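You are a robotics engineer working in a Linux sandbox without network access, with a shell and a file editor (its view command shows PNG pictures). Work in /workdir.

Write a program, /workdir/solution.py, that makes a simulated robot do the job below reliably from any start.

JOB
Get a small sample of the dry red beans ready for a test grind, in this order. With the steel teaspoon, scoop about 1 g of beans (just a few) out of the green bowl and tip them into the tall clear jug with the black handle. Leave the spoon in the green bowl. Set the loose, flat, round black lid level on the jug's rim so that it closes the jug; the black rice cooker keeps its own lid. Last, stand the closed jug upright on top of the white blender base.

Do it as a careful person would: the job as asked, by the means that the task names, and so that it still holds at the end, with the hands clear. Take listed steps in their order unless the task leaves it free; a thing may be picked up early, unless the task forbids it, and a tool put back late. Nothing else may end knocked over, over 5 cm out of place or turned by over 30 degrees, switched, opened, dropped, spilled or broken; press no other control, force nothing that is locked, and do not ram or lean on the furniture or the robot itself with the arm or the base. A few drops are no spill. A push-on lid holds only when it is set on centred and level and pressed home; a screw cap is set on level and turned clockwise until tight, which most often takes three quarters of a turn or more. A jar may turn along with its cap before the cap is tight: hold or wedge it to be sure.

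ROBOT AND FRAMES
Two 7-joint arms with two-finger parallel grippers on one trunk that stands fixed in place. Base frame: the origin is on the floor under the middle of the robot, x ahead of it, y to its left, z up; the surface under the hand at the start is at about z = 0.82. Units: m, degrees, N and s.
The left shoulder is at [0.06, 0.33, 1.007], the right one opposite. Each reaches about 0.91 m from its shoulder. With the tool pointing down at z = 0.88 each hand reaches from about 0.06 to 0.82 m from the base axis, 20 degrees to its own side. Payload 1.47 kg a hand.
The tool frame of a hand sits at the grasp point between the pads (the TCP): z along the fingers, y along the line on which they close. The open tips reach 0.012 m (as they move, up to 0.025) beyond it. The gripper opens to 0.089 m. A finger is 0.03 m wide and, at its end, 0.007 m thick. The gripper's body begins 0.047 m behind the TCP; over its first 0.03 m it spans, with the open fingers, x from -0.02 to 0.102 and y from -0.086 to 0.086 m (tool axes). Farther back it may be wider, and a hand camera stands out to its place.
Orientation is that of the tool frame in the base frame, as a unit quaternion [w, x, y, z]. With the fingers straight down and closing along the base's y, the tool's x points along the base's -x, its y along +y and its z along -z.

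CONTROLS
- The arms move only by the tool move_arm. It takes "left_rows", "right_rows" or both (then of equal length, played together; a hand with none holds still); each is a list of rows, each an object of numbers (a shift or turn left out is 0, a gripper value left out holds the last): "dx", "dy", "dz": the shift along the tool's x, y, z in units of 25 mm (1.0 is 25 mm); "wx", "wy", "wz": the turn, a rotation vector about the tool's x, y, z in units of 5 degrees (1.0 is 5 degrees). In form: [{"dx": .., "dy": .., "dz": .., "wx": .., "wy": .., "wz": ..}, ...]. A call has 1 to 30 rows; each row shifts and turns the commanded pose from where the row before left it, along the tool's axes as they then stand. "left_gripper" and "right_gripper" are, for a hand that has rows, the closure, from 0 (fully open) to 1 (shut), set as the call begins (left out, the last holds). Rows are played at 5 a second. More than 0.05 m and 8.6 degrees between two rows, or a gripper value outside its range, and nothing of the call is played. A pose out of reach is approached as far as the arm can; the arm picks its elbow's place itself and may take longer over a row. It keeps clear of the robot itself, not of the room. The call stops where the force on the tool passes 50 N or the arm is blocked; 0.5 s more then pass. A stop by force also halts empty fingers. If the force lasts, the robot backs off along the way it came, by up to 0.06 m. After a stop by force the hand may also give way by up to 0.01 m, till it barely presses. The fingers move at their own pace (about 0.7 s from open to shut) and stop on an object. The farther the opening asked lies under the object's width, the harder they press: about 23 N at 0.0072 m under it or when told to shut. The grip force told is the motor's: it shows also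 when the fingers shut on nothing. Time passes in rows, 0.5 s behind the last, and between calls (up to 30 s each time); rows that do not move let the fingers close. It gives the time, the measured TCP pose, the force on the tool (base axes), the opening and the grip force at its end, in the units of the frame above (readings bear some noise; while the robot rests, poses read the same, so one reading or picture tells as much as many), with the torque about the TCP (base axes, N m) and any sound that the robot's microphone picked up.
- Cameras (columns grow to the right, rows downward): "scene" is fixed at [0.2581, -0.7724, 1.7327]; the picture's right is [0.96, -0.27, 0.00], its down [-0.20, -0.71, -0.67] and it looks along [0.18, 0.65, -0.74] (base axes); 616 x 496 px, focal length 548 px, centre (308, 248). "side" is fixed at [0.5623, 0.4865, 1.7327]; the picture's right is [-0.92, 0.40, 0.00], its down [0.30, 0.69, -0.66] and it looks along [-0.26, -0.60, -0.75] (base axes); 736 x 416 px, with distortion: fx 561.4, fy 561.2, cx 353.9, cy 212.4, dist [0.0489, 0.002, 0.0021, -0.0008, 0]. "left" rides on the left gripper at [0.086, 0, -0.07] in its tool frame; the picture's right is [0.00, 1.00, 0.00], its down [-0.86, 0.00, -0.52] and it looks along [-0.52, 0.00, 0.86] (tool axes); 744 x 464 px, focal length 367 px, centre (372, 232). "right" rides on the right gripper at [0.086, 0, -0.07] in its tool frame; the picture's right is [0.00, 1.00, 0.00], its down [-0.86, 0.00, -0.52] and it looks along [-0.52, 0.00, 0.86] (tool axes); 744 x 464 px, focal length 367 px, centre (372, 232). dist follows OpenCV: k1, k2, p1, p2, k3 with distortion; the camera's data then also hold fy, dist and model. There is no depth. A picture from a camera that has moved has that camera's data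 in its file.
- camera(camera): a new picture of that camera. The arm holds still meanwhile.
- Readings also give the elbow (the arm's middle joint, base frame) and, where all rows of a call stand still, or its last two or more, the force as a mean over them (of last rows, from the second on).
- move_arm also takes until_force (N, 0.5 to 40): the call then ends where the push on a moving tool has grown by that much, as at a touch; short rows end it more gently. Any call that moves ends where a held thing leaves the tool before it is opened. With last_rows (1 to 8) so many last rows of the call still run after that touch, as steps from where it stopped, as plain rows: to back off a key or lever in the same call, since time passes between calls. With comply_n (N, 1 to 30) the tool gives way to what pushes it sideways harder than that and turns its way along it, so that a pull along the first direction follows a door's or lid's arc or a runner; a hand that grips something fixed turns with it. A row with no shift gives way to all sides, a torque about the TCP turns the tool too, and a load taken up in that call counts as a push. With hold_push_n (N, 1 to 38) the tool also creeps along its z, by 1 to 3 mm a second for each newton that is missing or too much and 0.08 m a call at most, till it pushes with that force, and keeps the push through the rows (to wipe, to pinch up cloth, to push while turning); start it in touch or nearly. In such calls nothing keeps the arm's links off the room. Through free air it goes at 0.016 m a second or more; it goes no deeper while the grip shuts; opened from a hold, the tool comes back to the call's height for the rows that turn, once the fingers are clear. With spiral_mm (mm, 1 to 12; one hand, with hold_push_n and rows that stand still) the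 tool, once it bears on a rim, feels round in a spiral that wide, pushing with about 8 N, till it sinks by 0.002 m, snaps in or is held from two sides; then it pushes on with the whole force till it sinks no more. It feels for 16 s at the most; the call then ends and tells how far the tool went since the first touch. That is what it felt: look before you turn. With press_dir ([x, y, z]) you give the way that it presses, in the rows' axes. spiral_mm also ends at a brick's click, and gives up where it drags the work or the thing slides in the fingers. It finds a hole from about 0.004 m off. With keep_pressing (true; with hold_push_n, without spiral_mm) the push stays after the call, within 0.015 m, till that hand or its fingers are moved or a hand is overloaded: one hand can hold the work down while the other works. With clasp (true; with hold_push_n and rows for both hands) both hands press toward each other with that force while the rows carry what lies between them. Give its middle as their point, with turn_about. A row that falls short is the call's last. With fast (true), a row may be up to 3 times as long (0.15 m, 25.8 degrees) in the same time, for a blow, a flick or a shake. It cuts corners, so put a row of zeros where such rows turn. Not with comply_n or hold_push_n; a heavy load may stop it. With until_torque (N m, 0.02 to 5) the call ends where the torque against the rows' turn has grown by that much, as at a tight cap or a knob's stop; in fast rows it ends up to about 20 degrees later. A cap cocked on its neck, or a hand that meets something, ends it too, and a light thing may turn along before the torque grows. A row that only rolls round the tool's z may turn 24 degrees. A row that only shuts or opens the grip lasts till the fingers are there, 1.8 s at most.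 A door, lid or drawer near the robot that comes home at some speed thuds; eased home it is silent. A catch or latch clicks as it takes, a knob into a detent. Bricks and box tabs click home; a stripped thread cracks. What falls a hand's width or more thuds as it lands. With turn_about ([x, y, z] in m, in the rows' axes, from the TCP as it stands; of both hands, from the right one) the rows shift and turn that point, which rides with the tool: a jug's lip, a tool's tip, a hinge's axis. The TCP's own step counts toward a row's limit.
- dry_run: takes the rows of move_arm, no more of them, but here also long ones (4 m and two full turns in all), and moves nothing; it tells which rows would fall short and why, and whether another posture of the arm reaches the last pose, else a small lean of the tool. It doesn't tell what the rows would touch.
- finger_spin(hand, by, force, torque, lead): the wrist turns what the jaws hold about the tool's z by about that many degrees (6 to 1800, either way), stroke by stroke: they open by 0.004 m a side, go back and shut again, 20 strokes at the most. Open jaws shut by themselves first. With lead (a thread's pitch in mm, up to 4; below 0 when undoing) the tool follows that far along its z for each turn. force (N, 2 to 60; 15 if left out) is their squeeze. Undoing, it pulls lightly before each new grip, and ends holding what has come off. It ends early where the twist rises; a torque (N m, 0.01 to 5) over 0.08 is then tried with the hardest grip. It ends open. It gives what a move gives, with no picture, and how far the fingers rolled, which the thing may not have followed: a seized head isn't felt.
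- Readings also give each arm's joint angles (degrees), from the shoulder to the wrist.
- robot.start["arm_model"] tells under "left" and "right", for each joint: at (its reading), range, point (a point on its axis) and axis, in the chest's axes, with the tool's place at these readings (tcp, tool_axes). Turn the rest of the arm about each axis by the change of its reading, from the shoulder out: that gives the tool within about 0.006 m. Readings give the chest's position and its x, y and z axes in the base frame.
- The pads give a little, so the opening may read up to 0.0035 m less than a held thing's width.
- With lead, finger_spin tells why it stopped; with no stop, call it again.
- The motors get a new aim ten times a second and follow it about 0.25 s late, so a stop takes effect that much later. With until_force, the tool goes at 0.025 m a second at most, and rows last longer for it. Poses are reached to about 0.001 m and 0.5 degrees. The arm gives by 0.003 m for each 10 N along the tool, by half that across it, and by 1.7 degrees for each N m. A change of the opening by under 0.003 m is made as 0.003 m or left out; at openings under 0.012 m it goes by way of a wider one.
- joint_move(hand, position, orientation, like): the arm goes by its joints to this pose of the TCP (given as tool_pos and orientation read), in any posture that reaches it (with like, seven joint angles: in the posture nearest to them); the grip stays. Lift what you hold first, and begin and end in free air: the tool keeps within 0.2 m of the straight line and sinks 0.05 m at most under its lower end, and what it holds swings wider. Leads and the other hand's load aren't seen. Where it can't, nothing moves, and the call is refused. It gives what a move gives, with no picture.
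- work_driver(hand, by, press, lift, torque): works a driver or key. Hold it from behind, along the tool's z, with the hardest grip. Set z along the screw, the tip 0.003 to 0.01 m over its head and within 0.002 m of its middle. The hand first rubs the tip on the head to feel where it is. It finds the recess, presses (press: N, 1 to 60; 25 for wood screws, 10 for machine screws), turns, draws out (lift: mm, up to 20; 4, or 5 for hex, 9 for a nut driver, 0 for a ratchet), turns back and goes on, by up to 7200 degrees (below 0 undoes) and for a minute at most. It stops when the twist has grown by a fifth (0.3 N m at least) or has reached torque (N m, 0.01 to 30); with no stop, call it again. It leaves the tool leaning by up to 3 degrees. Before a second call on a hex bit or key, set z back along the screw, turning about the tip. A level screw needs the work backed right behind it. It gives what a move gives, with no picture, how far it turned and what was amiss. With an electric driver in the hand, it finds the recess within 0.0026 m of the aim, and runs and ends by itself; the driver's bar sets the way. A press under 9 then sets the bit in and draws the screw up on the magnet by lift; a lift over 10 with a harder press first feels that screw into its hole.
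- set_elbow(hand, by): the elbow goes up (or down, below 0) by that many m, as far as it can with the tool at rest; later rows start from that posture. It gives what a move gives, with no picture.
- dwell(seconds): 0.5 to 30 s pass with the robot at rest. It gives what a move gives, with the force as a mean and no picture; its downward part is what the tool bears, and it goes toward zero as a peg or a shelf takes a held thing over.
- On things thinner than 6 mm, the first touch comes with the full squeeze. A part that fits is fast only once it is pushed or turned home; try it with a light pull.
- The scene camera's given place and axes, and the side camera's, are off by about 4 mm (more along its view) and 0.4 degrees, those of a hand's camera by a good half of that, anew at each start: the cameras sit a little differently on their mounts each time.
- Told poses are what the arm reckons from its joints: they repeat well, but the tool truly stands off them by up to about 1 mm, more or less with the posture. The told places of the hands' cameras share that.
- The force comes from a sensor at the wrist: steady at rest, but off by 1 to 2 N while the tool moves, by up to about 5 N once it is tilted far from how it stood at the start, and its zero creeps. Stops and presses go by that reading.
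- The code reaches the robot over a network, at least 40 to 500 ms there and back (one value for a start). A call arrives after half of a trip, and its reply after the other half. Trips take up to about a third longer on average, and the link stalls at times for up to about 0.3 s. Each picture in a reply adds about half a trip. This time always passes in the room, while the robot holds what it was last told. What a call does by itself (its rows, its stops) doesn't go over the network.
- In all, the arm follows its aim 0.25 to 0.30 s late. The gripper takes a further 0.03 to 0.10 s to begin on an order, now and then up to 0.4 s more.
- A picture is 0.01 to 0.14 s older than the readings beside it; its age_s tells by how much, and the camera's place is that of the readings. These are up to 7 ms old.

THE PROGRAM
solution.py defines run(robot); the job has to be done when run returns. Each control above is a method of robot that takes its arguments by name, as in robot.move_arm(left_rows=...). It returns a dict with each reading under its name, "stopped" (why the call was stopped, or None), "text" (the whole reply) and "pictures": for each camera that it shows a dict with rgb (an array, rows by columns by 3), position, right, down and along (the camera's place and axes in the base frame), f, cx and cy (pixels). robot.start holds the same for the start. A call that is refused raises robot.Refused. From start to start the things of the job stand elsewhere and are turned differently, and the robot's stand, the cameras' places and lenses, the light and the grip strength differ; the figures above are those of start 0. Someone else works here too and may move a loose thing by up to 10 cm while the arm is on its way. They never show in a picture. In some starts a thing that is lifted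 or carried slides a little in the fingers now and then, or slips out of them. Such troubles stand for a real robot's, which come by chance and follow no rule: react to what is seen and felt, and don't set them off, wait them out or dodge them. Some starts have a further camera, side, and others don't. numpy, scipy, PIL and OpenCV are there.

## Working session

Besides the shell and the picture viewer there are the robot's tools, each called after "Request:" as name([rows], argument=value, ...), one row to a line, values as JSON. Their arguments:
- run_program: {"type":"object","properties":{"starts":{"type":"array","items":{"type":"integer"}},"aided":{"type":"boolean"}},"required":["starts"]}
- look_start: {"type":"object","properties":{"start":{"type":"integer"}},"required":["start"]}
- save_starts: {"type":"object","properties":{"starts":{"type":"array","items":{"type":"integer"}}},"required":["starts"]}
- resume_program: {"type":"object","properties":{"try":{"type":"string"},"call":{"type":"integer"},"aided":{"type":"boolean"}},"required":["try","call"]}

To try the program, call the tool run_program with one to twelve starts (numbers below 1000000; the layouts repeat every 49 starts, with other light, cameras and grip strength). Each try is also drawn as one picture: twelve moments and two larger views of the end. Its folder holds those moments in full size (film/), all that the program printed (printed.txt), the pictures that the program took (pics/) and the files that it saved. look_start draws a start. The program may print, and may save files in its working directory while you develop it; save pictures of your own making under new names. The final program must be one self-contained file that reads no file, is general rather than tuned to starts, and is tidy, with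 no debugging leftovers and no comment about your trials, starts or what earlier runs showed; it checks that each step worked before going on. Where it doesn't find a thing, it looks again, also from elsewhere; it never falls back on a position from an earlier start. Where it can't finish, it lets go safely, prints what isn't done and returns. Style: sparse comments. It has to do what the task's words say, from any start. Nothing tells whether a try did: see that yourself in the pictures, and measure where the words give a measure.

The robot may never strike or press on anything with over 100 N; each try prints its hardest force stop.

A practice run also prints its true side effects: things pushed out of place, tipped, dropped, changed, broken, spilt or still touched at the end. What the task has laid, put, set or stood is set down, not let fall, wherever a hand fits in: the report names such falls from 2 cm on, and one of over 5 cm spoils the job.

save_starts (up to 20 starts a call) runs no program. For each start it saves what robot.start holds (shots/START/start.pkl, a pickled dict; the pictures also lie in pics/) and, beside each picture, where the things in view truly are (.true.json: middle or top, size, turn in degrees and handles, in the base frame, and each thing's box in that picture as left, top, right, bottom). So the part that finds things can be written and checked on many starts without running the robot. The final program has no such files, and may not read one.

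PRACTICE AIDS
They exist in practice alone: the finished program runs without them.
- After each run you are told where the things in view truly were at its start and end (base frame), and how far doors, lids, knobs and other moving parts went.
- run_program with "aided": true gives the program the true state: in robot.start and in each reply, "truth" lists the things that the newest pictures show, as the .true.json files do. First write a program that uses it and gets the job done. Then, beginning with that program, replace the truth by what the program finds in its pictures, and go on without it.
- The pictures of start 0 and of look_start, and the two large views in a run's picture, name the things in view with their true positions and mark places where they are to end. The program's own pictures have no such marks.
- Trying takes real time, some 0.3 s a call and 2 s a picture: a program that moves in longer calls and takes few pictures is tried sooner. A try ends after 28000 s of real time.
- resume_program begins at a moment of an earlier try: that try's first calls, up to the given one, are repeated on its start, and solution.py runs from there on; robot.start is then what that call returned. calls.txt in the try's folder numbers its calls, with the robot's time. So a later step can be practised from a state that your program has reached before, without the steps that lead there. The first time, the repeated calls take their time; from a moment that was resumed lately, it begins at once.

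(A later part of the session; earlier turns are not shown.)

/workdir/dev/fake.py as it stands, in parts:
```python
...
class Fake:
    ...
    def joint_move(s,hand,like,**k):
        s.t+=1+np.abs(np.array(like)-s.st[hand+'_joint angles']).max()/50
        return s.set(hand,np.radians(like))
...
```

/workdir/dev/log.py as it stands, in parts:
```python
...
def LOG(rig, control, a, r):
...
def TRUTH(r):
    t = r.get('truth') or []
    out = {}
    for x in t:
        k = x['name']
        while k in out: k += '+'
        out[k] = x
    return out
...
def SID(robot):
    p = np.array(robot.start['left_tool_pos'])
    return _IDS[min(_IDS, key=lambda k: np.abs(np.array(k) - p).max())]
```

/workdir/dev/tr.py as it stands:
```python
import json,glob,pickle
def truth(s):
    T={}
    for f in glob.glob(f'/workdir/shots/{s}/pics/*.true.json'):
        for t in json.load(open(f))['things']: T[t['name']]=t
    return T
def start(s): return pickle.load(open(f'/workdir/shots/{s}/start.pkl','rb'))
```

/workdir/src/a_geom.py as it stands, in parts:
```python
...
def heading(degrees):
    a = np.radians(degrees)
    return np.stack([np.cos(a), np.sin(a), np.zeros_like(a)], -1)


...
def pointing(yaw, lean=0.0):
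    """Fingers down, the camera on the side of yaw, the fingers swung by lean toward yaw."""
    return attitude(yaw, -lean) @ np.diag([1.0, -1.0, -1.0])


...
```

Request:
run_program(starts=[1,50,4,5,8,9,15,22,35,0,49,38], aided=true)

```text
start 1: the program ran to its end; ended at 66 s after 43 calls; force stops 0; side effects: none; picture: runs/007_start1/film.png
truly, at the start (base frame, m): teaspoon middle [0.411, 0.156, 0.827], turned -88.0 degrees; plastic bowl middle [0.434, -0.029, 0.85], turned 154.0 degrees; blender jug middle [0.561, 0.18, 0.923], turned 180.0 degrees; blender lid middle [0.351, -0.253, 0.839], turned -66.0 degrees; blender middle [0.703, -0.034, 0.895], turned -87.0 degrees; plastic mug middle [0.464, 0.396, 0.868], turned 20.0 degrees
truly, at the end (base frame, m): teaspoon middle [0.412, 0.156, 0.827], turned -89.0 degrees; plastic bowl middle [0.434, -0.029, 0.85], turned 154.0 degrees; blender jug middle [0.568, 0.179, 0.923], turned -179.0 degrees; blender lid middle [0.351, -0.253, 0.839], turned -66.0 degrees; blender middle [0.703, -0.034, 0.895], turned -87.0 degrees; plastic mug middle [0.464, 0.396, 0.868], turned 20.0 degrees; blender speed dial middle [0.61, -0.038, 0.905], turned to 0.0 degrees (shut 0.0, open 120.0); rice cooker heat dial middle [0.649, 0.4, 0.872], turned to 210.0 degrees (shut 210.0, open 0.0); blender drive middle [0.703, -0.034, 0.966], turned to -0.0 degrees (shut 0.0, open 180.0); plastic mug middle [0.564, 0.526, 0.868], turned 20.0 degrees; rice cooker middle [0.779, 0.4, 0.915], turned -90.0 degrees
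truly, parts that move: blender speed dial turns from 0 (shut) to 120 (open) degrees: 0 at the start, 0 to 0 on the way, 0 at the end; blender drive turns from 0 (shut) to 180 (open) degrees: -0 at the start, -0 to -0 on the way, -0 at the end; rice cooker heat dial turns from 210 (shut) to 0 (open) degrees: 210 at the start, 210 to 210 on the way, 210 at the end
clear -0.006
(0.05, 0.0003, 0) z 0.0002 -0.0001 w 0.008 0.008 0.008 tilt 3 3 3 [0.849, 0.864]
(0.05, 0.0003, 0) z 0.0002 0.0 w 0.008 0.008 0.008 tilt 1 1 2 [0.849, 0.865]
(0.05, 0.0003, 0) z 0.0001 0.0 w 0.008 0.008 0.008 tilt 0 0 1 [0.85, 0.865]

start 50: the program crashed; ended at 10 s after 6 calls; force stops 1, the hardest at 50 N; side effects: none; picture: runs/007_start50/film.png
truly, at the start (base frame, m): teaspoon middle [0.411, 0.156, 0.827], turned -88.0 degrees; plastic bowl middle [0.434, -0.029, 0.85], turned 154.0 degrees; blender jug middle [0.561, 0.18, 0.923], turned 180.0 degrees; blender lid middle [0.351, -0.253, 0.839], turned -66.0 degrees; blender middle [0.703, -0.034, 0.895], turned -87.0 degrees
truly, at the end (base frame, m): teaspoon middle [0.411, 0.156, 0.827], turned -88.0 degrees; plastic bowl middle [0.434, -0.029, 0.85], turned 154.0 degrees; blender jug middle [0.563, 0.18, 0.923], turned -180.0 degrees; blender lid middle [0.351, -0.253, 0.839], turned -66.0 degrees; blender middle [0.703, -0.034, 0.895], turned -87.0 degrees; plastic mug middle [0.464, 0.396, 0.868], turned 20.0 degrees; blender speed dial middle [0.61, -0.038, 0.905], turned to 0.0 degrees (shut 0.0, open 120.0); rice cooker heat dial middle [0.649, 0.4, 0.872], turned to 210.0 degrees (shut 210.0, open 0.0); blender drive middle [0.703, -0.034, 0.966], turned to -0.0 degrees (shut 0.0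, open 180.0); plastic mug middle [0.564, 0.526, 0.868], turned 20.0 degrees; rice cooker middle [0.779, 0.4, 0.915], turned -90.0 degrees; rice cooker lid middle [0.779, 0.4, 1.035], turned -90.0 degrees
truly, parts that move: blender speed dial turns from 0 (shut) to 120 (open) degrees: 0 at the start, 0 to 0 on the way, 0 at the end; blender drive turns from 0 (shut) to 180 (open) degrees: -0 at the start, -0 to -0 on the way, -0 at the end; rice cooker heat dial turns from 210 (shut) to 0 (open) degrees: 210 at the start, 210 to 210 on the way, 210 at the end
clear -0.006
Traceback (most recent call last):
  File "solution.py", line 472, in run
    rig.go('left', (p + 0.006 * UP, R))
    ~~~~~~^^^^^^^^^^^^^^^^^^^^^^^^^^^^^
  File "solution.py", line 362, in go
    raise Trouble(f"the {hand} hand did not get where it should ({stopped or 'out of reach'})")
<run_path>.Trouble: the left hand did not get where it should (stopped in row 5 (left hand): the force on the tool passed its limit at 50 N (the readings are from after the stop); the commanded pose is now the measured one)

start 4: the program ran to its end; ended at 51 s after 43 calls; force stops 0; side effects: none; picture: runs/007_start4/film.png
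truly, at the start (base frame, m): teaspoon middle [0.225, 0.178, 0.827], turned -102.0 degrees; plastic bowl middle [0.32, -0.115, 0.85], turned -52.0 degrees; blender jug middle [0.412, 0.13, 0.923], turned 180.0 degrees; blender lid middle [0.386, -0.389, 0.839], turned -85.0 degrees; blender middle [0.718, -0.161, 0.895], turned 99.0 degrees
truly, at the end (base frame, m): teaspoon middle [0.224, 0.181, 0.827], turned -102.0 degrees; plastic bowl middle [0.32, -0.115, 0.85], turned -52.0 degrees; blender jug middle [0.412, 0.13, 0.923], turned 180.0 degrees; blender lid middle [0.386, -0.389, 0.839], turned -85.0 degrees; blender middle [0.718, -0.161, 0.895], turned 99.0 degrees; plastic mug middle [0.315, 0.346, 0.868], turned 20.0 degrees; rice cooker heat dial middle [0.5, 0.35, 0.872], turned to 210.0 degrees (shut 210.0, open 0.0); plastic mug middle [0.415, 0.476, 0.868], turned 20.0 degrees; plastic mug middle [0.315, 0.606, 0.868], turned 20.0 degrees; rice cooker middle [0.63, 0.35, 0.915], turned -90.0 degrees; rice cooker lid middle [0.63, 0.35, 1.035], turned -90.0 degrees
truly, parts that move: rice cooker heat dial turns from 210 (shut) to 0 (open) degrees: 210 at the start, 210 to 210 on the way, 210 at the end
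clear 0.045
(0.04, 0.0003, 0) z 0.0004 0.0 w 0.0088 0.0088 0.0088 tilt 0 0 0 [0.85, 0.865]
(0.04, 0.0003, 0) z 0.0003 -0.0001 w 0.0088 0.0088 0.0088 tilt 0 0 0 [0.85, 0.864]
(0.04, 0.0003, 0) z 0.0004 0.0 w 0.0088 0.0088 0.0088 tilt 1 1 1 [0.849, 0.865]

start 5: the program ran to its end; ended at 55 s after 43 calls; force stops 0; side effects: none; picture: runs/007_start5/film.png
truly, at the start (base frame, m): teaspoon middle [0.218, 0.129, 0.827], turned -72.0 degrees; plastic bowl middle [0.39, -0.162, 0.85], turned 180.0 degrees; blender jug middle [0.445, -0.022, 0.923], turned 180.0 degrees; blender lid middle [0.354, -0.358, 0.839], turned -128.0 degrees; blender middle [0.697, -0.096, 0.895], turned 73.0 degrees; plastic mug middle [0.348, 0.194, 0.868], turned 20.0 degrees; rice cooker lid middle [0.663, 0.198, 1.035], turned -90.0 degrees; rice cooker heat dial middle [0.533, 0.198, 0.872], turned to 210.0 degrees (shut 210.0, open 0.0); plastic mug middle [0.448, 0.324, 0.868], turned 20.0 degrees; rice cooker middle [0.663, 0.198, 0.915], turned -90.0 degrees; blender drive middle [0.697, -0.096, 0.966], turned to -0.0 degrees (shut 0.0, open 180.0)
truly, at the end (base frame, m): teaspoon middle [0.22, 0.132, 0.827], turned -74.0 degrees; plastic bowl middle [0.39, -0.162, 0.85], turned 180.0 degrees; blender jug middle [0.445, -0.022, 0.923], turned 180.0 degrees; blender lid middle [0.354, -0.358, 0.839], turned -128.0 degrees; blender middle [0.697, -0.096, 0.895], turned 73.0 degrees; plastic mug middle [0.348, 0.194, 0.868], turned 20.0 degrees; plastic mug middle [0.448, 0.324, 0.868], turned 20.0 degrees; rice cooker heat dial middle [0.533, 0.198, 0.872], turned to 210.0 degrees (shut 210.0, open 0.0); plastic mug middle [0.348, 0.454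, 0.868], turned 20.0 degrees
truly, parts that move: rice cooker heat dial turns from 210 (shut) to 0 (open) degrees: 210 at the start, 210 to 210 on the way, 210 at the end; blender drive turns from 0 (shut) to 180 (open) degrees: -0 at the start, -0 to -0 on the way, -0 at the end
clear 0.021
(0.06, 0.0003, 0) z 0.0006 0.0 w 0.0076 0.0076 0.0076 tilt 1 1 1 [0.849, 0.864]
(0.06, 0.0003, 0) z 0.0006 0.0 w 0.0073 0.0073 0.0073 tilt 1 1 1 [0.85, 0.864]
(0.06, 0.0003, 0) z 0.0004 0.0 w 0.0073 0.0073 0.0073 tilt 2 2 2 [0.849, 0.864]

start 8: the program ran to its end; ended at 61 s after 43 calls; force stops 0; side effects: none; picture: runs/007_start8/film.png
truly, at the start (base frame, m): teaspoon middle [0.243, 0.148, 0.827], turned 84.0 degrees; plastic bowl middle [0.39, -0.145, 0.85], turned 180.0 degrees; blender jug middle [0.445, -0.005, 0.923], turned 180.0 degrees; blender lid middle [0.412, -0.332, 0.839], turned 122.0 degrees; blender middle [0.69, -0.095, 0.895], turned -92.0 degrees; plastic mug middle [0.348, 0.211, 0.868], turned 20.0 degrees; blender speed dial middle [0.597, -0.092, 0.905], turned to 0.0 degrees (shut 0.0, open 120.0)
truly, at the end (base frame, m): teaspoon middle [0.243, 0.148, 0.827], turned 84.0 degrees; plastic bowl middle [0.39, -0.145, 0.85], turned 180.0 degrees; blender jug middle [0.445, -0.005, 0.923], turned 180.0 degrees; blender lid middle [0.412, -0.332, 0.839], turned 122.0 degrees; blender middle [0.69, -0.095, 0.895], turned -92.0 degrees; plastic mug middle [0.348, 0.211, 0.868], turned 20.0 degrees; plastic mug middle [0.448, 0.341, 0.868], turned 20.0 degrees; rice cooker heat dial middle [0.533, 0.215, 0.872], turned to 210.0 degrees (shut 210.0, open 0.0); plastic mug middle [0.348, 0.471, 0.868], turned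 20.0 degrees; blender speed dial middle [0.597, -0.092, 0.905], turned to 0.0 degrees (shut 0.0, open 120.0); rice cooker middle [0.663, 0.215, 0.915], turned -90.0 degrees
truly, parts that move: blender speed dial turns from 0 (shut) to 120 (open) degrees: 0 at the start, 0 to 0 on the way, 0 at the end; rice cooker heat dial turns from 210 (shut) to 0 (open) degrees: 210 at the start, 210 to 210 on the way, 210 at the end
clear 0.044
(0.05, 0.0003, 20) z 0.0001 0.0 w 0.0082 0.0082 0.0082 tilt 2 2 2 [0.849, 0.865]
(0.05, 0.0003, 20) z 0.0003 -0.0001 w 0.0082 0.0082 0.0082 tilt 4 3 3 [0.848, 0.865]
(0.05, 0.0003, 20) z 0.0001 0.0 w 0.0082 0.0082 0.0082 tilt 5 5 5 [0.849, 0.865]

start 9: the program ran to its end; ended at 60 s after 45 calls; force stops 0; side effects: none; picture: runs/007_start9/film.png
truly, at the start (base frame, m): teaspoon middle [0.238, 0.212, 0.827], turned 72.0 degrees; plastic bowl middle [0.433, -0.06, 0.85], turned 180.0 degrees; blender jug middle [0.488, 0.08, 0.923], turned 180.0 degrees; blender lid middle [0.447, -0.262, 0.839], turned -132.0 degrees; blender middle [0.736, -0.135, 0.895], turned 62.0 degrees; plastic mug middle [0.391, 0.296, 0.868], turned 20.0 degrees; rice cooker lid middle [0.706, 0.3, 1.035], turned -90.0 degrees; rice cooker heat dial middle [0.576, 0.3, 0.872], turned to 210.0 degrees (shut 210.0, open 0.0)
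truly, at the end (base frame, m): teaspoon middle [0.236, 0.212, 0.827], turned 72.0 degrees; plastic bowl middle [0.433, -0.06, 0.85], turned 180.0 degrees; blender jug middle [0.488, 0.08, 0.923], turned 180.0 degrees; blender lid middle [0.447, -0.262, 0.839], turned -132.0 degrees; blender middle [0.736, -0.135, 0.895], turned 62.0 degrees; plastic mug middle [0.391, 0.296, 0.868], turned 20.0 degrees; plastic mug middle [0.491, 0.426, 0.868], turned 20.0 degrees; rice cooker heat dial middle [0.576, 0.3, 0.872], turned to 210.0 degrees (shut 210.0, open 0.0); plastic mug middle [0.391, 0.556, 0.868], turned 20.0 degrees
truly, parts that move: rice cooker heat dial turns from 210 (shut) to 0 (open) degrees: 210 at the start, 210 to 210 on the way, 210 at the end; blender drive turns from 0 (shut) to 180 (open) degrees: -0 at the start, -0 to -0 on the way, -0 at the end
clear 0.045
(0.07, 0.0003, 0) z 0.0003 0.0 w 0.0067 0.0067 0.0067 tilt 1 1 1 [0.85, 0.865]
(0.07, 0.0003, 0) z 0.0002 0.0 w 0.0067 0.0067 0.0067 tilt 4 4 4 [0.849, 0.865]
(0.07, 0.0003, 0) z 0.0005 0.0 w 0.0067 0.0067 0.0067 tilt 4 4 4 [0.849, 0.865]

start 15: the program ran to its end; ended at 61 s after 43 calls; force stops 0; side effects: none; picture: runs/007_start15/film.png
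truly, at the start (base frame, m): teaspoon middle [0.244, 0.277, 0.827], turned 83.0 degrees; plastic bowl middle [0.39, -0.077, 0.85], turned 180.0 degrees; blender jug middle [0.445, 0.063, 0.923], turned 180.0 degrees; blender lid middle [0.437, -0.386, 0.839], turned -141.0 degrees; blender middle [0.67, -0.104, 0.895], turned 164.0 degrees
truly, at the end (base frame, m): teaspoon middle [0.242, 0.277, 0.827], turned 82.0 degrees; plastic bowl middle [0.39, -0.077, 0.85], turned 180.0 degrees; blender jug middle [0.445, 0.063, 0.923], turned 180.0 degrees; blender lid middle [0.437, -0.386, 0.839], turned -141.0 degrees; blender middle [0.67, -0.104, 0.895], turned 164.0 degrees; plastic mug middle [0.348, 0.279, 0.868], turned 20.0 degrees; plastic mug middle [0.448, 0.409, 0.868], turned 20.0 degrees; rice cooker heat dial middle [0.533, 0.283, 0.872], turned to 210.0 degrees (shut 210.0, open 0.0); plastic mug middle [0.348, 0.539, 0.868], turned 20.0 degrees; rice cooker middle [0.663, 0.283, 0.915], turned -90.0 degrees
truly, parts that move: rice cooker heat dial turns from 210 (shut) to 0 (open) degrees: 210 at the start, 210 to 210 on the way, 210 at the end
clear 0.047
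(0.04, 0.0003, 15) z 0.0005 0.0 w 0.009 0.009 0.009 tilt 3 3 3 [0.849, 0.865]
(0.04, 0.0003, 15) z 0.0005 0.0 w 0.009 0.009 0.009 tilt 2 2 2 [0.849, 0.865]
(0.04, 0.0003, 15) z 0.0006 0.0001 w 0.009 0.009 0.009 tilt 0 0 0 [0.85, 0.864]

start 22: the program ran to its end; ended at 64 s after 45 calls; force stops 0; side effects: none; picture: runs/007_start22/film.png
truly, at the start (base frame, m): teaspoon middle [0.24, 0.209, 0.827], turned -66.0 degrees; plastic bowl middle [0.39, 0.007, 0.85], turned 180.0 degrees; blender jug middle [0.445, 0.147, 0.923], turned 180.0 degrees; blender lid middle [0.401, -0.261, 0.839], turned -3.0 degrees; blender middle [0.625, -0.097, 0.895], turned 82.0 degrees; blender drive middle [0.625, -0.097, 0.966], turned to -0.0 degrees (shut 0.0, open 180.0); plastic mug middle [0.348, 0.363, 0.868], turned 20.0 degrees; rice cooker lid middle [0.663, 0.367, 1.035], turned -90.0 degrees; rice cooker heat dial middle [0.533, 0.367, 0.872], turned to 210.0 degrees (shut 210.0, open 0.0)
truly, at the end (base frame, m): teaspoon middle [0.242, 0.211, 0.827], turned -67.0 degrees; plastic bowl middle [0.39, 0.007, 0.85], turned 180.0 degrees; blender jug middle [0.534, 0.117, 0.923], turned 180.0 degrees; blender lid middle [0.401, -0.261, 0.839], turned -3.0 degrees; blender middle [0.625, -0.097, 0.895], turned 82.0 degrees; plastic mug middle [0.348, 0.363, 0.868], turned 20.0 degrees; plastic mug middle [0.448, 0.493, 0.868], turned 20.0 degrees; rice cooker heat dial middle [0.533, 0.367, 0.872], turned to 210.0 degrees (shut 210.0, open 0.0); plastic mug middle [0.348, 0.623, 0.868], turned 20.0 degrees
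truly, parts that move: blender drive turns from 0 (shut) to 180 (open) degrees: -0 at the start, -0 to -0 on the way, -0 at the end; rice cooker heat dial turns from 210 (shut) to 0 (open) degrees: 210 at the start, 210 to 210 on the way, 210 at the end; blender speed dial turns from 0 (shut) to 120 (open) degrees: 0 at the start, 0 to 0 on the way, 0 at the end
clear 0.045
(0.03, 0.0003, 0) z 0.0001 0.0 w 0.009 0.009 0.009 tilt 1 1 1 [0.85, 0.865]
(0.03, 0.0003, 0) z 0.0003 0.0004 w 0.009 0.0032 0.0032 tilt 7 94 94 [0.834, 0.877]
(0.03, 0.0003, 0) z 0.0003 0.0018 w 0.0077 0.0032 0.0032 tilt 90 86 86 [0.838, 0.882]

start 35: the program ran to its end; ended at 74 s after 43 calls; force stops 0; side effects: none; picture: runs/007_start35/film.png
truly, at the start (base frame, m): teaspoon middle [0.228, 0.172, 0.827], turned 90.0 degrees; plastic bowl middle [0.39, -0.109, 0.85], turned 180.0 degrees; blender jug middle [0.445, 0.031, 0.923], turned 180.0 degrees; blender lid middle [0.288, -0.313, 0.839], turned -167.0 degrees; blender middle [0.672, -0.216, 0.895], turned -154.0 degrees; rice cooker lid middle [0.663, 0.251, 1.035], turned -90.0 degrees; plastic mug middle [0.348, 0.247, 0.868], turned 20.0 degrees; blender drive middle [0.672, -0.216, 0.966], turned to -0.0 degrees (shut 0.0, open 180.0); blender speed dial middle [0.631, -0.133, 0.905], turned to 0.0 degrees (shut 0.0, open 120.0); rice cooker heat dial middle [0.533, 0.251, 0.872], turned to 210.0 degrees (shut 210.0, open 0.0)
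truly, at the end (base frame, m): teaspoon middle [0.226, 0.251, 0.827], turned 91.0 degrees; plastic bowl middle [0.39, -0.109, 0.85], turned 180.0 degrees; blender jug middle [0.445, 0.031, 0.923], turned 180.0 degrees; blender lid middle [0.288, -0.313, 0.839], turned -167.0 degrees; blender middle [0.672, -0.216, 0.895], turned -154.0 degrees; plastic mug middle [0.348, 0.247, 0.868], turned 20.0 degrees; plastic mug middle [0.448, 0.377, 0.868], turned 20.0 degrees; rice cooker heat dial middle [0.533, 0.251, 0.872], turned to 210.0 degrees (shut 210.0, open 0.0); rice cooker middle [0.663, 0.251, 0.915], turned -90.0 degrees
truly, parts that move: blender drive turns from 0 (shut) to 180 (open) degrees: -0 at the start, -0 to -0 on the way, -0 at the end; blender speed dial turns from 0 (shut) to 120 (open) degrees: 0 at the start, 0 to 0 on the way, 0 at the end; rice cooker heat dial turns from 210 (shut) to 0 (open) degrees: 210 at the start, 210 to 210 on the way, 210 at the end
clear 0.046
(0.06, 0.0003, 25) z 0.0004 0.0 w 0.0 0.0 0.0 tilt 0 0 0 [0.82, 0.834]
(0.06, 0.0003, 25) z 0.0002 0.0 w 0.0077 0.0077 0.0077 tilt 1 1 1 [0.85, 0.865]
(0.06, 0.0003, 25) z 0.0002 0.0 w 0.0077 0.0077 0.0077 tilt 0 0 0 [0.85, 0.864]

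start 0: the program ran to its end; ended at 31 s after 17 calls; force stops 0; side effects: blender jug is still touched; picture: runs/007_start0/film.png
truly, at the start (base frame, m): teaspoon middle [0.279, 0.057, 0.827], turned 121.0 degrees; plastic bowl middle [0.39, -0.114, 0.85], turned 180.0 degrees; blender jug middle [0.445, 0.026, 0.923], turned 180.0 degrees; blender lid middle [0.416, -0.317, 0.839], turned -121.0 degrees; blender middle [0.685, -0.29, 0.895], turned -23.0 degrees; rice cooker lid middle [0.663, 0.246, 1.035], turned -90.0 degrees; plastic mug middle [0.348, 0.242, 0.868], turned 20.0 degrees; rice cooker heat dial middle [0.533, 0.246, 0.872], turned to 210.0 degrees (shut 210.0, open 0.0)
truly, at the end (base frame, m): teaspoon middle [0.279, 0.057, 0.827], turned 121.0 degrees; plastic bowl middle [0.39, -0.114, 0.85], turned 180.0 degrees; blender jug middle [0.42, 0.033, 0.924], turned 172.0 degrees; blender lid middle [0.416, -0.317, 0.839], turned -121.0 degrees; blender middle [0.685, -0.29, 0.895], turned -23.0 degrees; plastic mug middle [0.348, 0.242, 0.868], turned 20.0 degrees; rice cooker heat dial middle [0.533, 0.246, 0.872], turned to 210.0 degrees (shut 210.0, open 0.0); plastic mug middle [0.448, 0.372, 0.868], turned 20.0 degrees; plastic mug middle [0.348, 0.502, 0.868], turned 20.0 degrees; rice cooker lid middle [0.663, 0.246, 1.035], turned -90.0 degrees; rice cooker middle [0.663, 0.246, 0.915], turned -90.0 degrees
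truly, parts that move: rice cooker heat dial turns from 210 (shut) to 0 (open) degrees: 210 at the start, 210 to 210 on the way, 210 at the end
clear 0.028683948427438734
0.0175 23.3
jug weight 4.85 [ 0.    0.23 -0.03]
{'name': 'blender jug', 'centre': [0.439, 0.026, 0.935], 'size': [0.19, 0.136, 0.205], 'yaw': 180.0, 'tilt': 12, 'foot_top_z': [0.815, 1.056], 'handles': [[0.363, 0.026, 0.977]]}
{'name': 'blender jug', 'centre': [0.439, 0.026, 0.935], 'size': [0.19, 0.136, 0.205], 'yaw': 180.0, 'tilt': 12, 'foot_top_z': [0.815, 1.056], 'handles': [[0.363, 0.026, 0.977]]}

start 49: the program crashed; ended at 4 s after 2 calls; force stops 0; side effects: none; picture: runs/007_start49/film.png
truly, at the start (base frame, m): teaspoon middle [0.279, 0.057, 0.827], turned 121.0 degrees; plastic bowl middle [0.39, -0.114, 0.85], turned 180.0 degrees; blender jug middle [0.445, 0.026, 0.923], turned -180.0 degrees; blender lid middle [0.416, -0.317, 0.839], turned -121.0 degrees; blender middle [0.685, -0.29, 0.895], turned -23.0 degrees
truly, at the end (base frame, m): teaspoon middle [0.279, 0.057, 0.827], turned 121.0 degrees; plastic bowl middle [0.39, -0.114, 0.85], turned 180.0 degrees; blender jug middle [0.445, 0.026, 0.923], turned -180.0 degrees; blender lid middle [0.416, -0.317, 0.839], turned -121.0 degrees; blender middle [0.685, -0.29, 0.895], turned -23.0 degrees; plastic mug middle [0.347, 0.502, 0.868], turned 20.0 degrees; plastic mug middle [0.447, 0.372, 0.868], turned 20.0 degrees; plastic mug middle [0.347, 0.242, 0.868], turned 20.0 degrees
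clear 0.03824145406484604
Traceback (most recent call last):
  File "solution.py", line 494, in run
    rig.travel('right', poses, pl); rig.picture('right')
    ~~~~~~~~~~^^^^^^^^^^^^^^^^^^^^
  File "solution.py", line 384, in travel
    raise Trouble(f"the {hand} arm finds no clear posture")
<run_path>.Trouble: the right arm finds no clear posture

start 38: the program ran to its end; ended at 26 s after 16 calls; force stops 0; side effects: blender jug is still touched; picture: runs/007_start38/film.png
truly, at the start (base frame, m): teaspoon middle [0.242, 0.043, 0.827], turned 110.0 degrees; plastic bowl middle [0.36, -0.156, 0.85], turned 15.0 degrees; blender jug middle [0.445, 0.039, 0.923], turned 180.0 degrees; blender lid middle [0.305, -0.335, 0.839], turned 173.0 degrees; blender middle [0.585, -0.208, 0.895], turned 173.0 degrees
truly, at the end (base frame, m): teaspoon middle [0.242, 0.043, 0.827], turned 110.0 degrees; plastic bowl middle [0.36, -0.156, 0.85], turned 15.0 degrees; blender jug middle [0.415, 0.032, 0.929], turned -172.0 degrees; blender lid middle [0.305, -0.335, 0.839], turned 173.0 degrees; blender middle [0.585, -0.208, 0.895], turned 173.0 degrees; plastic mug middle [0.348, 0.255, 0.868], turned 20.0 degrees; blender speed dial middle [0.597, -0.116, 0.905], turned to 0.0 degrees (shut 0.0, open 120.0); rice cooker heat dial middle [0.533, 0.259, 0.872], turned to 210.0 degrees (shut 210.0, open 0.0); blender drive middle [0.585, -0.208, 0.966], turned to -0.0 degrees (shut 0.0, open 180.0); rice cooker lid middle [0.663, 0.259, 1.035], turned -90.0 degrees; plastic mug middle [0.348, 0.515, 0.868], turned 20.0 degrees; plastic mug middle [0.448, 0.385, 0.868], turned 20.0 degrees; rice cooker middle [0.663, 0.259, 0.915],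 turned -90.0 degrees
truly, parts that move: blender speed dial turns from 0 (shut) to 120 (open) degrees: 0 at the start, 0 to 0 on the way, 0 at the end; rice cooker heat dial turns from 210 (shut) to 0 (open) degrees: 210 at the start, 210 to 210 on the way, 210 at the end; blender drive turns from 0 (shut) to 180 (open) degrees: -0 at the start, -0 to -0 on the way, -0 at the end
clear 0.030228710830211638
0.0177 27.1
jug weight 5.22 [0.02 0.36 0.02]
{'name': 'blender jug', 'centre': [0.429, 0.039, 0.936], 'size': [0.19, 0.136, 0.205], 'yaw': 180.0, 'tilt': 14, 'foot_top_z': [0.814, 1.058], 'handles': [[0.354, 0.039, 0.98]]}
{'name': 'blender jug', 'centre': [0.429, 0.039, 0.936], 'size': [0.19, 0.136, 0.205], 'yaw': 180.0, 'tilt': 14, 'foot_top_z': [0.814, 1.058], 'handles': [[0.354, 0.039, 0.98]]}
```

```bash
cd /workdir
python3 - <<'E'
exec(open('/workdir/src/a_geom.py').read())
def box(x,y,z,s=0.003):
    g=np.meshgrid(*[np.linspace(a,b,max(2,int(abs(b-a)/s)+1)) for a,b in (x,y,z)]); return np.stack([a.ravel() for a in g],1)
def hand(w):
    F=[];B=[]
    for s in(-1,1):
        F+=[box((-.015,.015),(s*w/2,s*(w/2+.007)),(0.014,.025)),box((-.015,.015),(s*w/2,s*(w/2+.0135)),(-.017,.014)),box((-.013,.013),(s*(w/2+.002),s*(w/2+.02)),(-.03,-.017))]
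        for t in np.linspace(0,1,6):
            y=(w/2+.015)*(1-t)+t*(.052+.42*w); z=-.02*(1-t)+t*(-.04-.15*w)
            B+=[box((-.012,.012),(s*y,s*y),(z,z-.012))]
    B+=[box((-.022,.022),(-.045,.045),(-.05,-.056)),box((-.027,.027),(-.051,.051),(-.056,-.1),.005)]
    return np.vstack(F),np.vstack(B)
H=np.array([[.076,.182],[.092,.181],[.102,.176],[.108,.165],[.108,.103],[.103,.093],[.093,.086],[.07,.077]])
Hs=np.vstack([np.linspace(a,b,12) for a,b in zip(H,H[1:])]); Hs=np.c_[Hs[:,0],0*Hs[:,0],Hs[:,1]]
top=Hs[Hs[:,2]>.172]; bot=Hs[Hs[:,2]<.096]
def wall(P):
    r=np.hypot(P[:,0],P[:,1]); R=np.where(P[:,2]>.204,.073,.064+.004*P[:,2]/.2)
    return np.where(P[:,2]<.215,r-R,np.hypot(np.maximum(r-.073,0),P[:,2]-.215)).min()
print('alpha psi depth h | open: finger-wall body-wall | closed body-wall, top, bottom')
for al in (0,20,30,40,50):
  for psi in (10,20,30,40):
    for depth,h in ((0.004,0.14),(0.009,0.14)):
        R=pointing(90+psi,90-al); p=np.array([.108,0,h])-depth*R[:,2]
        o=[]
        for w in (.029,.017):
            F,B=hand(w); F=F@R.T+p; B=B@R.T+p
            o+=[wall(F),wall(B)]
        d=lambda S:np.linalg.norm(F[:,None]-S,axis=2).min()-.0085
        print(al,psi,depth,h,(np.array([o[0],o[1],o[3],d(top),d(bot)])*1000).round(0))
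E
```

```text
alpha psi depth h | open: finger-wall body-wall | closed body-wall, top, bottom
0 10 0.004 0.14 [12. 12. 14. 10. 21.]
0 10 0.009 0.14 [12. 16. 18. 10. 21.]
0 20 0.004 0.14 [11. 24. 26. 10. 21.]
0 20 0.009 0.14 [13. 28. 30. 10. 21.]
0 30 0.004 0.14 [12. 34. 36. 10. 21.]
0 30 0.009 0.14 [14. 38. 41. 10. 21.]
0 40 0.004 0.14 [11. 40. 44. 10. 21.]
0 40 0.009 0.14 [14. 45. 48. 10. 21.]
20 10 0.004 0.14 [11.  6.  8.  8. 18.]
20 10 0.009 0.14 [12. 10. 11.  8. 18.]
20 20 0.004 0.14 [10. 19. 20.  9. 18.]
20 20 0.009 0.14 [11. 22. 24.  9. 18.]
20 30 0.004 0.14 [ 9. 29. 31.  9. 18.]
20 30 0.009 0.14 [12. 32. 35.  9. 18.]
20 40 0.004 0.14 [ 9. 36. 39.  9. 18.]
20 40 0.009 0.14 [12. 40. 43.  9. 18.]
30 10 0.004 0.14 [11.  2.  4.  6. 15.]
30 10 0.009 0.14 [12.  5.  7.  6. 16.]
30 20 0.004 0.14 [ 9. 14. 15.  6. 15.]
30 20 0.009 0.14 [11. 18. 19.  7. 16.]
30 30 0.004 0.14 [ 9. 25. 27.  7. 15.]
30 30 0.009 0.14 [11. 28. 30.  7. 16.]
30 40 0.004 0.14 [ 8. 32. 35.  7. 15.]
30 40 0.009 0.14 [11. 36. 39.  7. 16.]
40 10 0.004 0.14 [ 9. -4. -1.  3. 12.]
40 10 0.009 0.14 [11. -1.  2.  3. 15.]
40 20 0.004 0.14 [ 9.  8. 10.  4. 12.]
40 20 0.009 0.14 [10. 12. 13.  4. 15.]
40 30 0.004 0.14 [ 8. 20. 21.  4. 12.]
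40 30 0.009 0.14 [10. 23. 25.  4. 15.]
40 40 0.004 0.14 [ 8. 28. 31.  5. 12.]
40 40 0.009 0.14 [11. 32. 34.  5. 15.]
50 10 0.004 0.14 [ 8. -9. -6.  0. 11.]
50 10 0.009 0.14 [ 9. -7. -5. -0. 14.]
50 20 0.004 0.14 [ 9.  2.  4.  1. 11.]
50 20 0.009 0.14 [10.  4.  4.  0. 15.]
50 30 0.004 0.14 [ 8. 14. 14.  1. 11.]
50 30 0.009 0.14 [ 9. 13. 13.  1. 15.]
50 40 0.004 0.14 [ 8. 23. 23.  2. 11.]
50 40 0.009 0.14 [10. 23. 23.  1. 15.]
```

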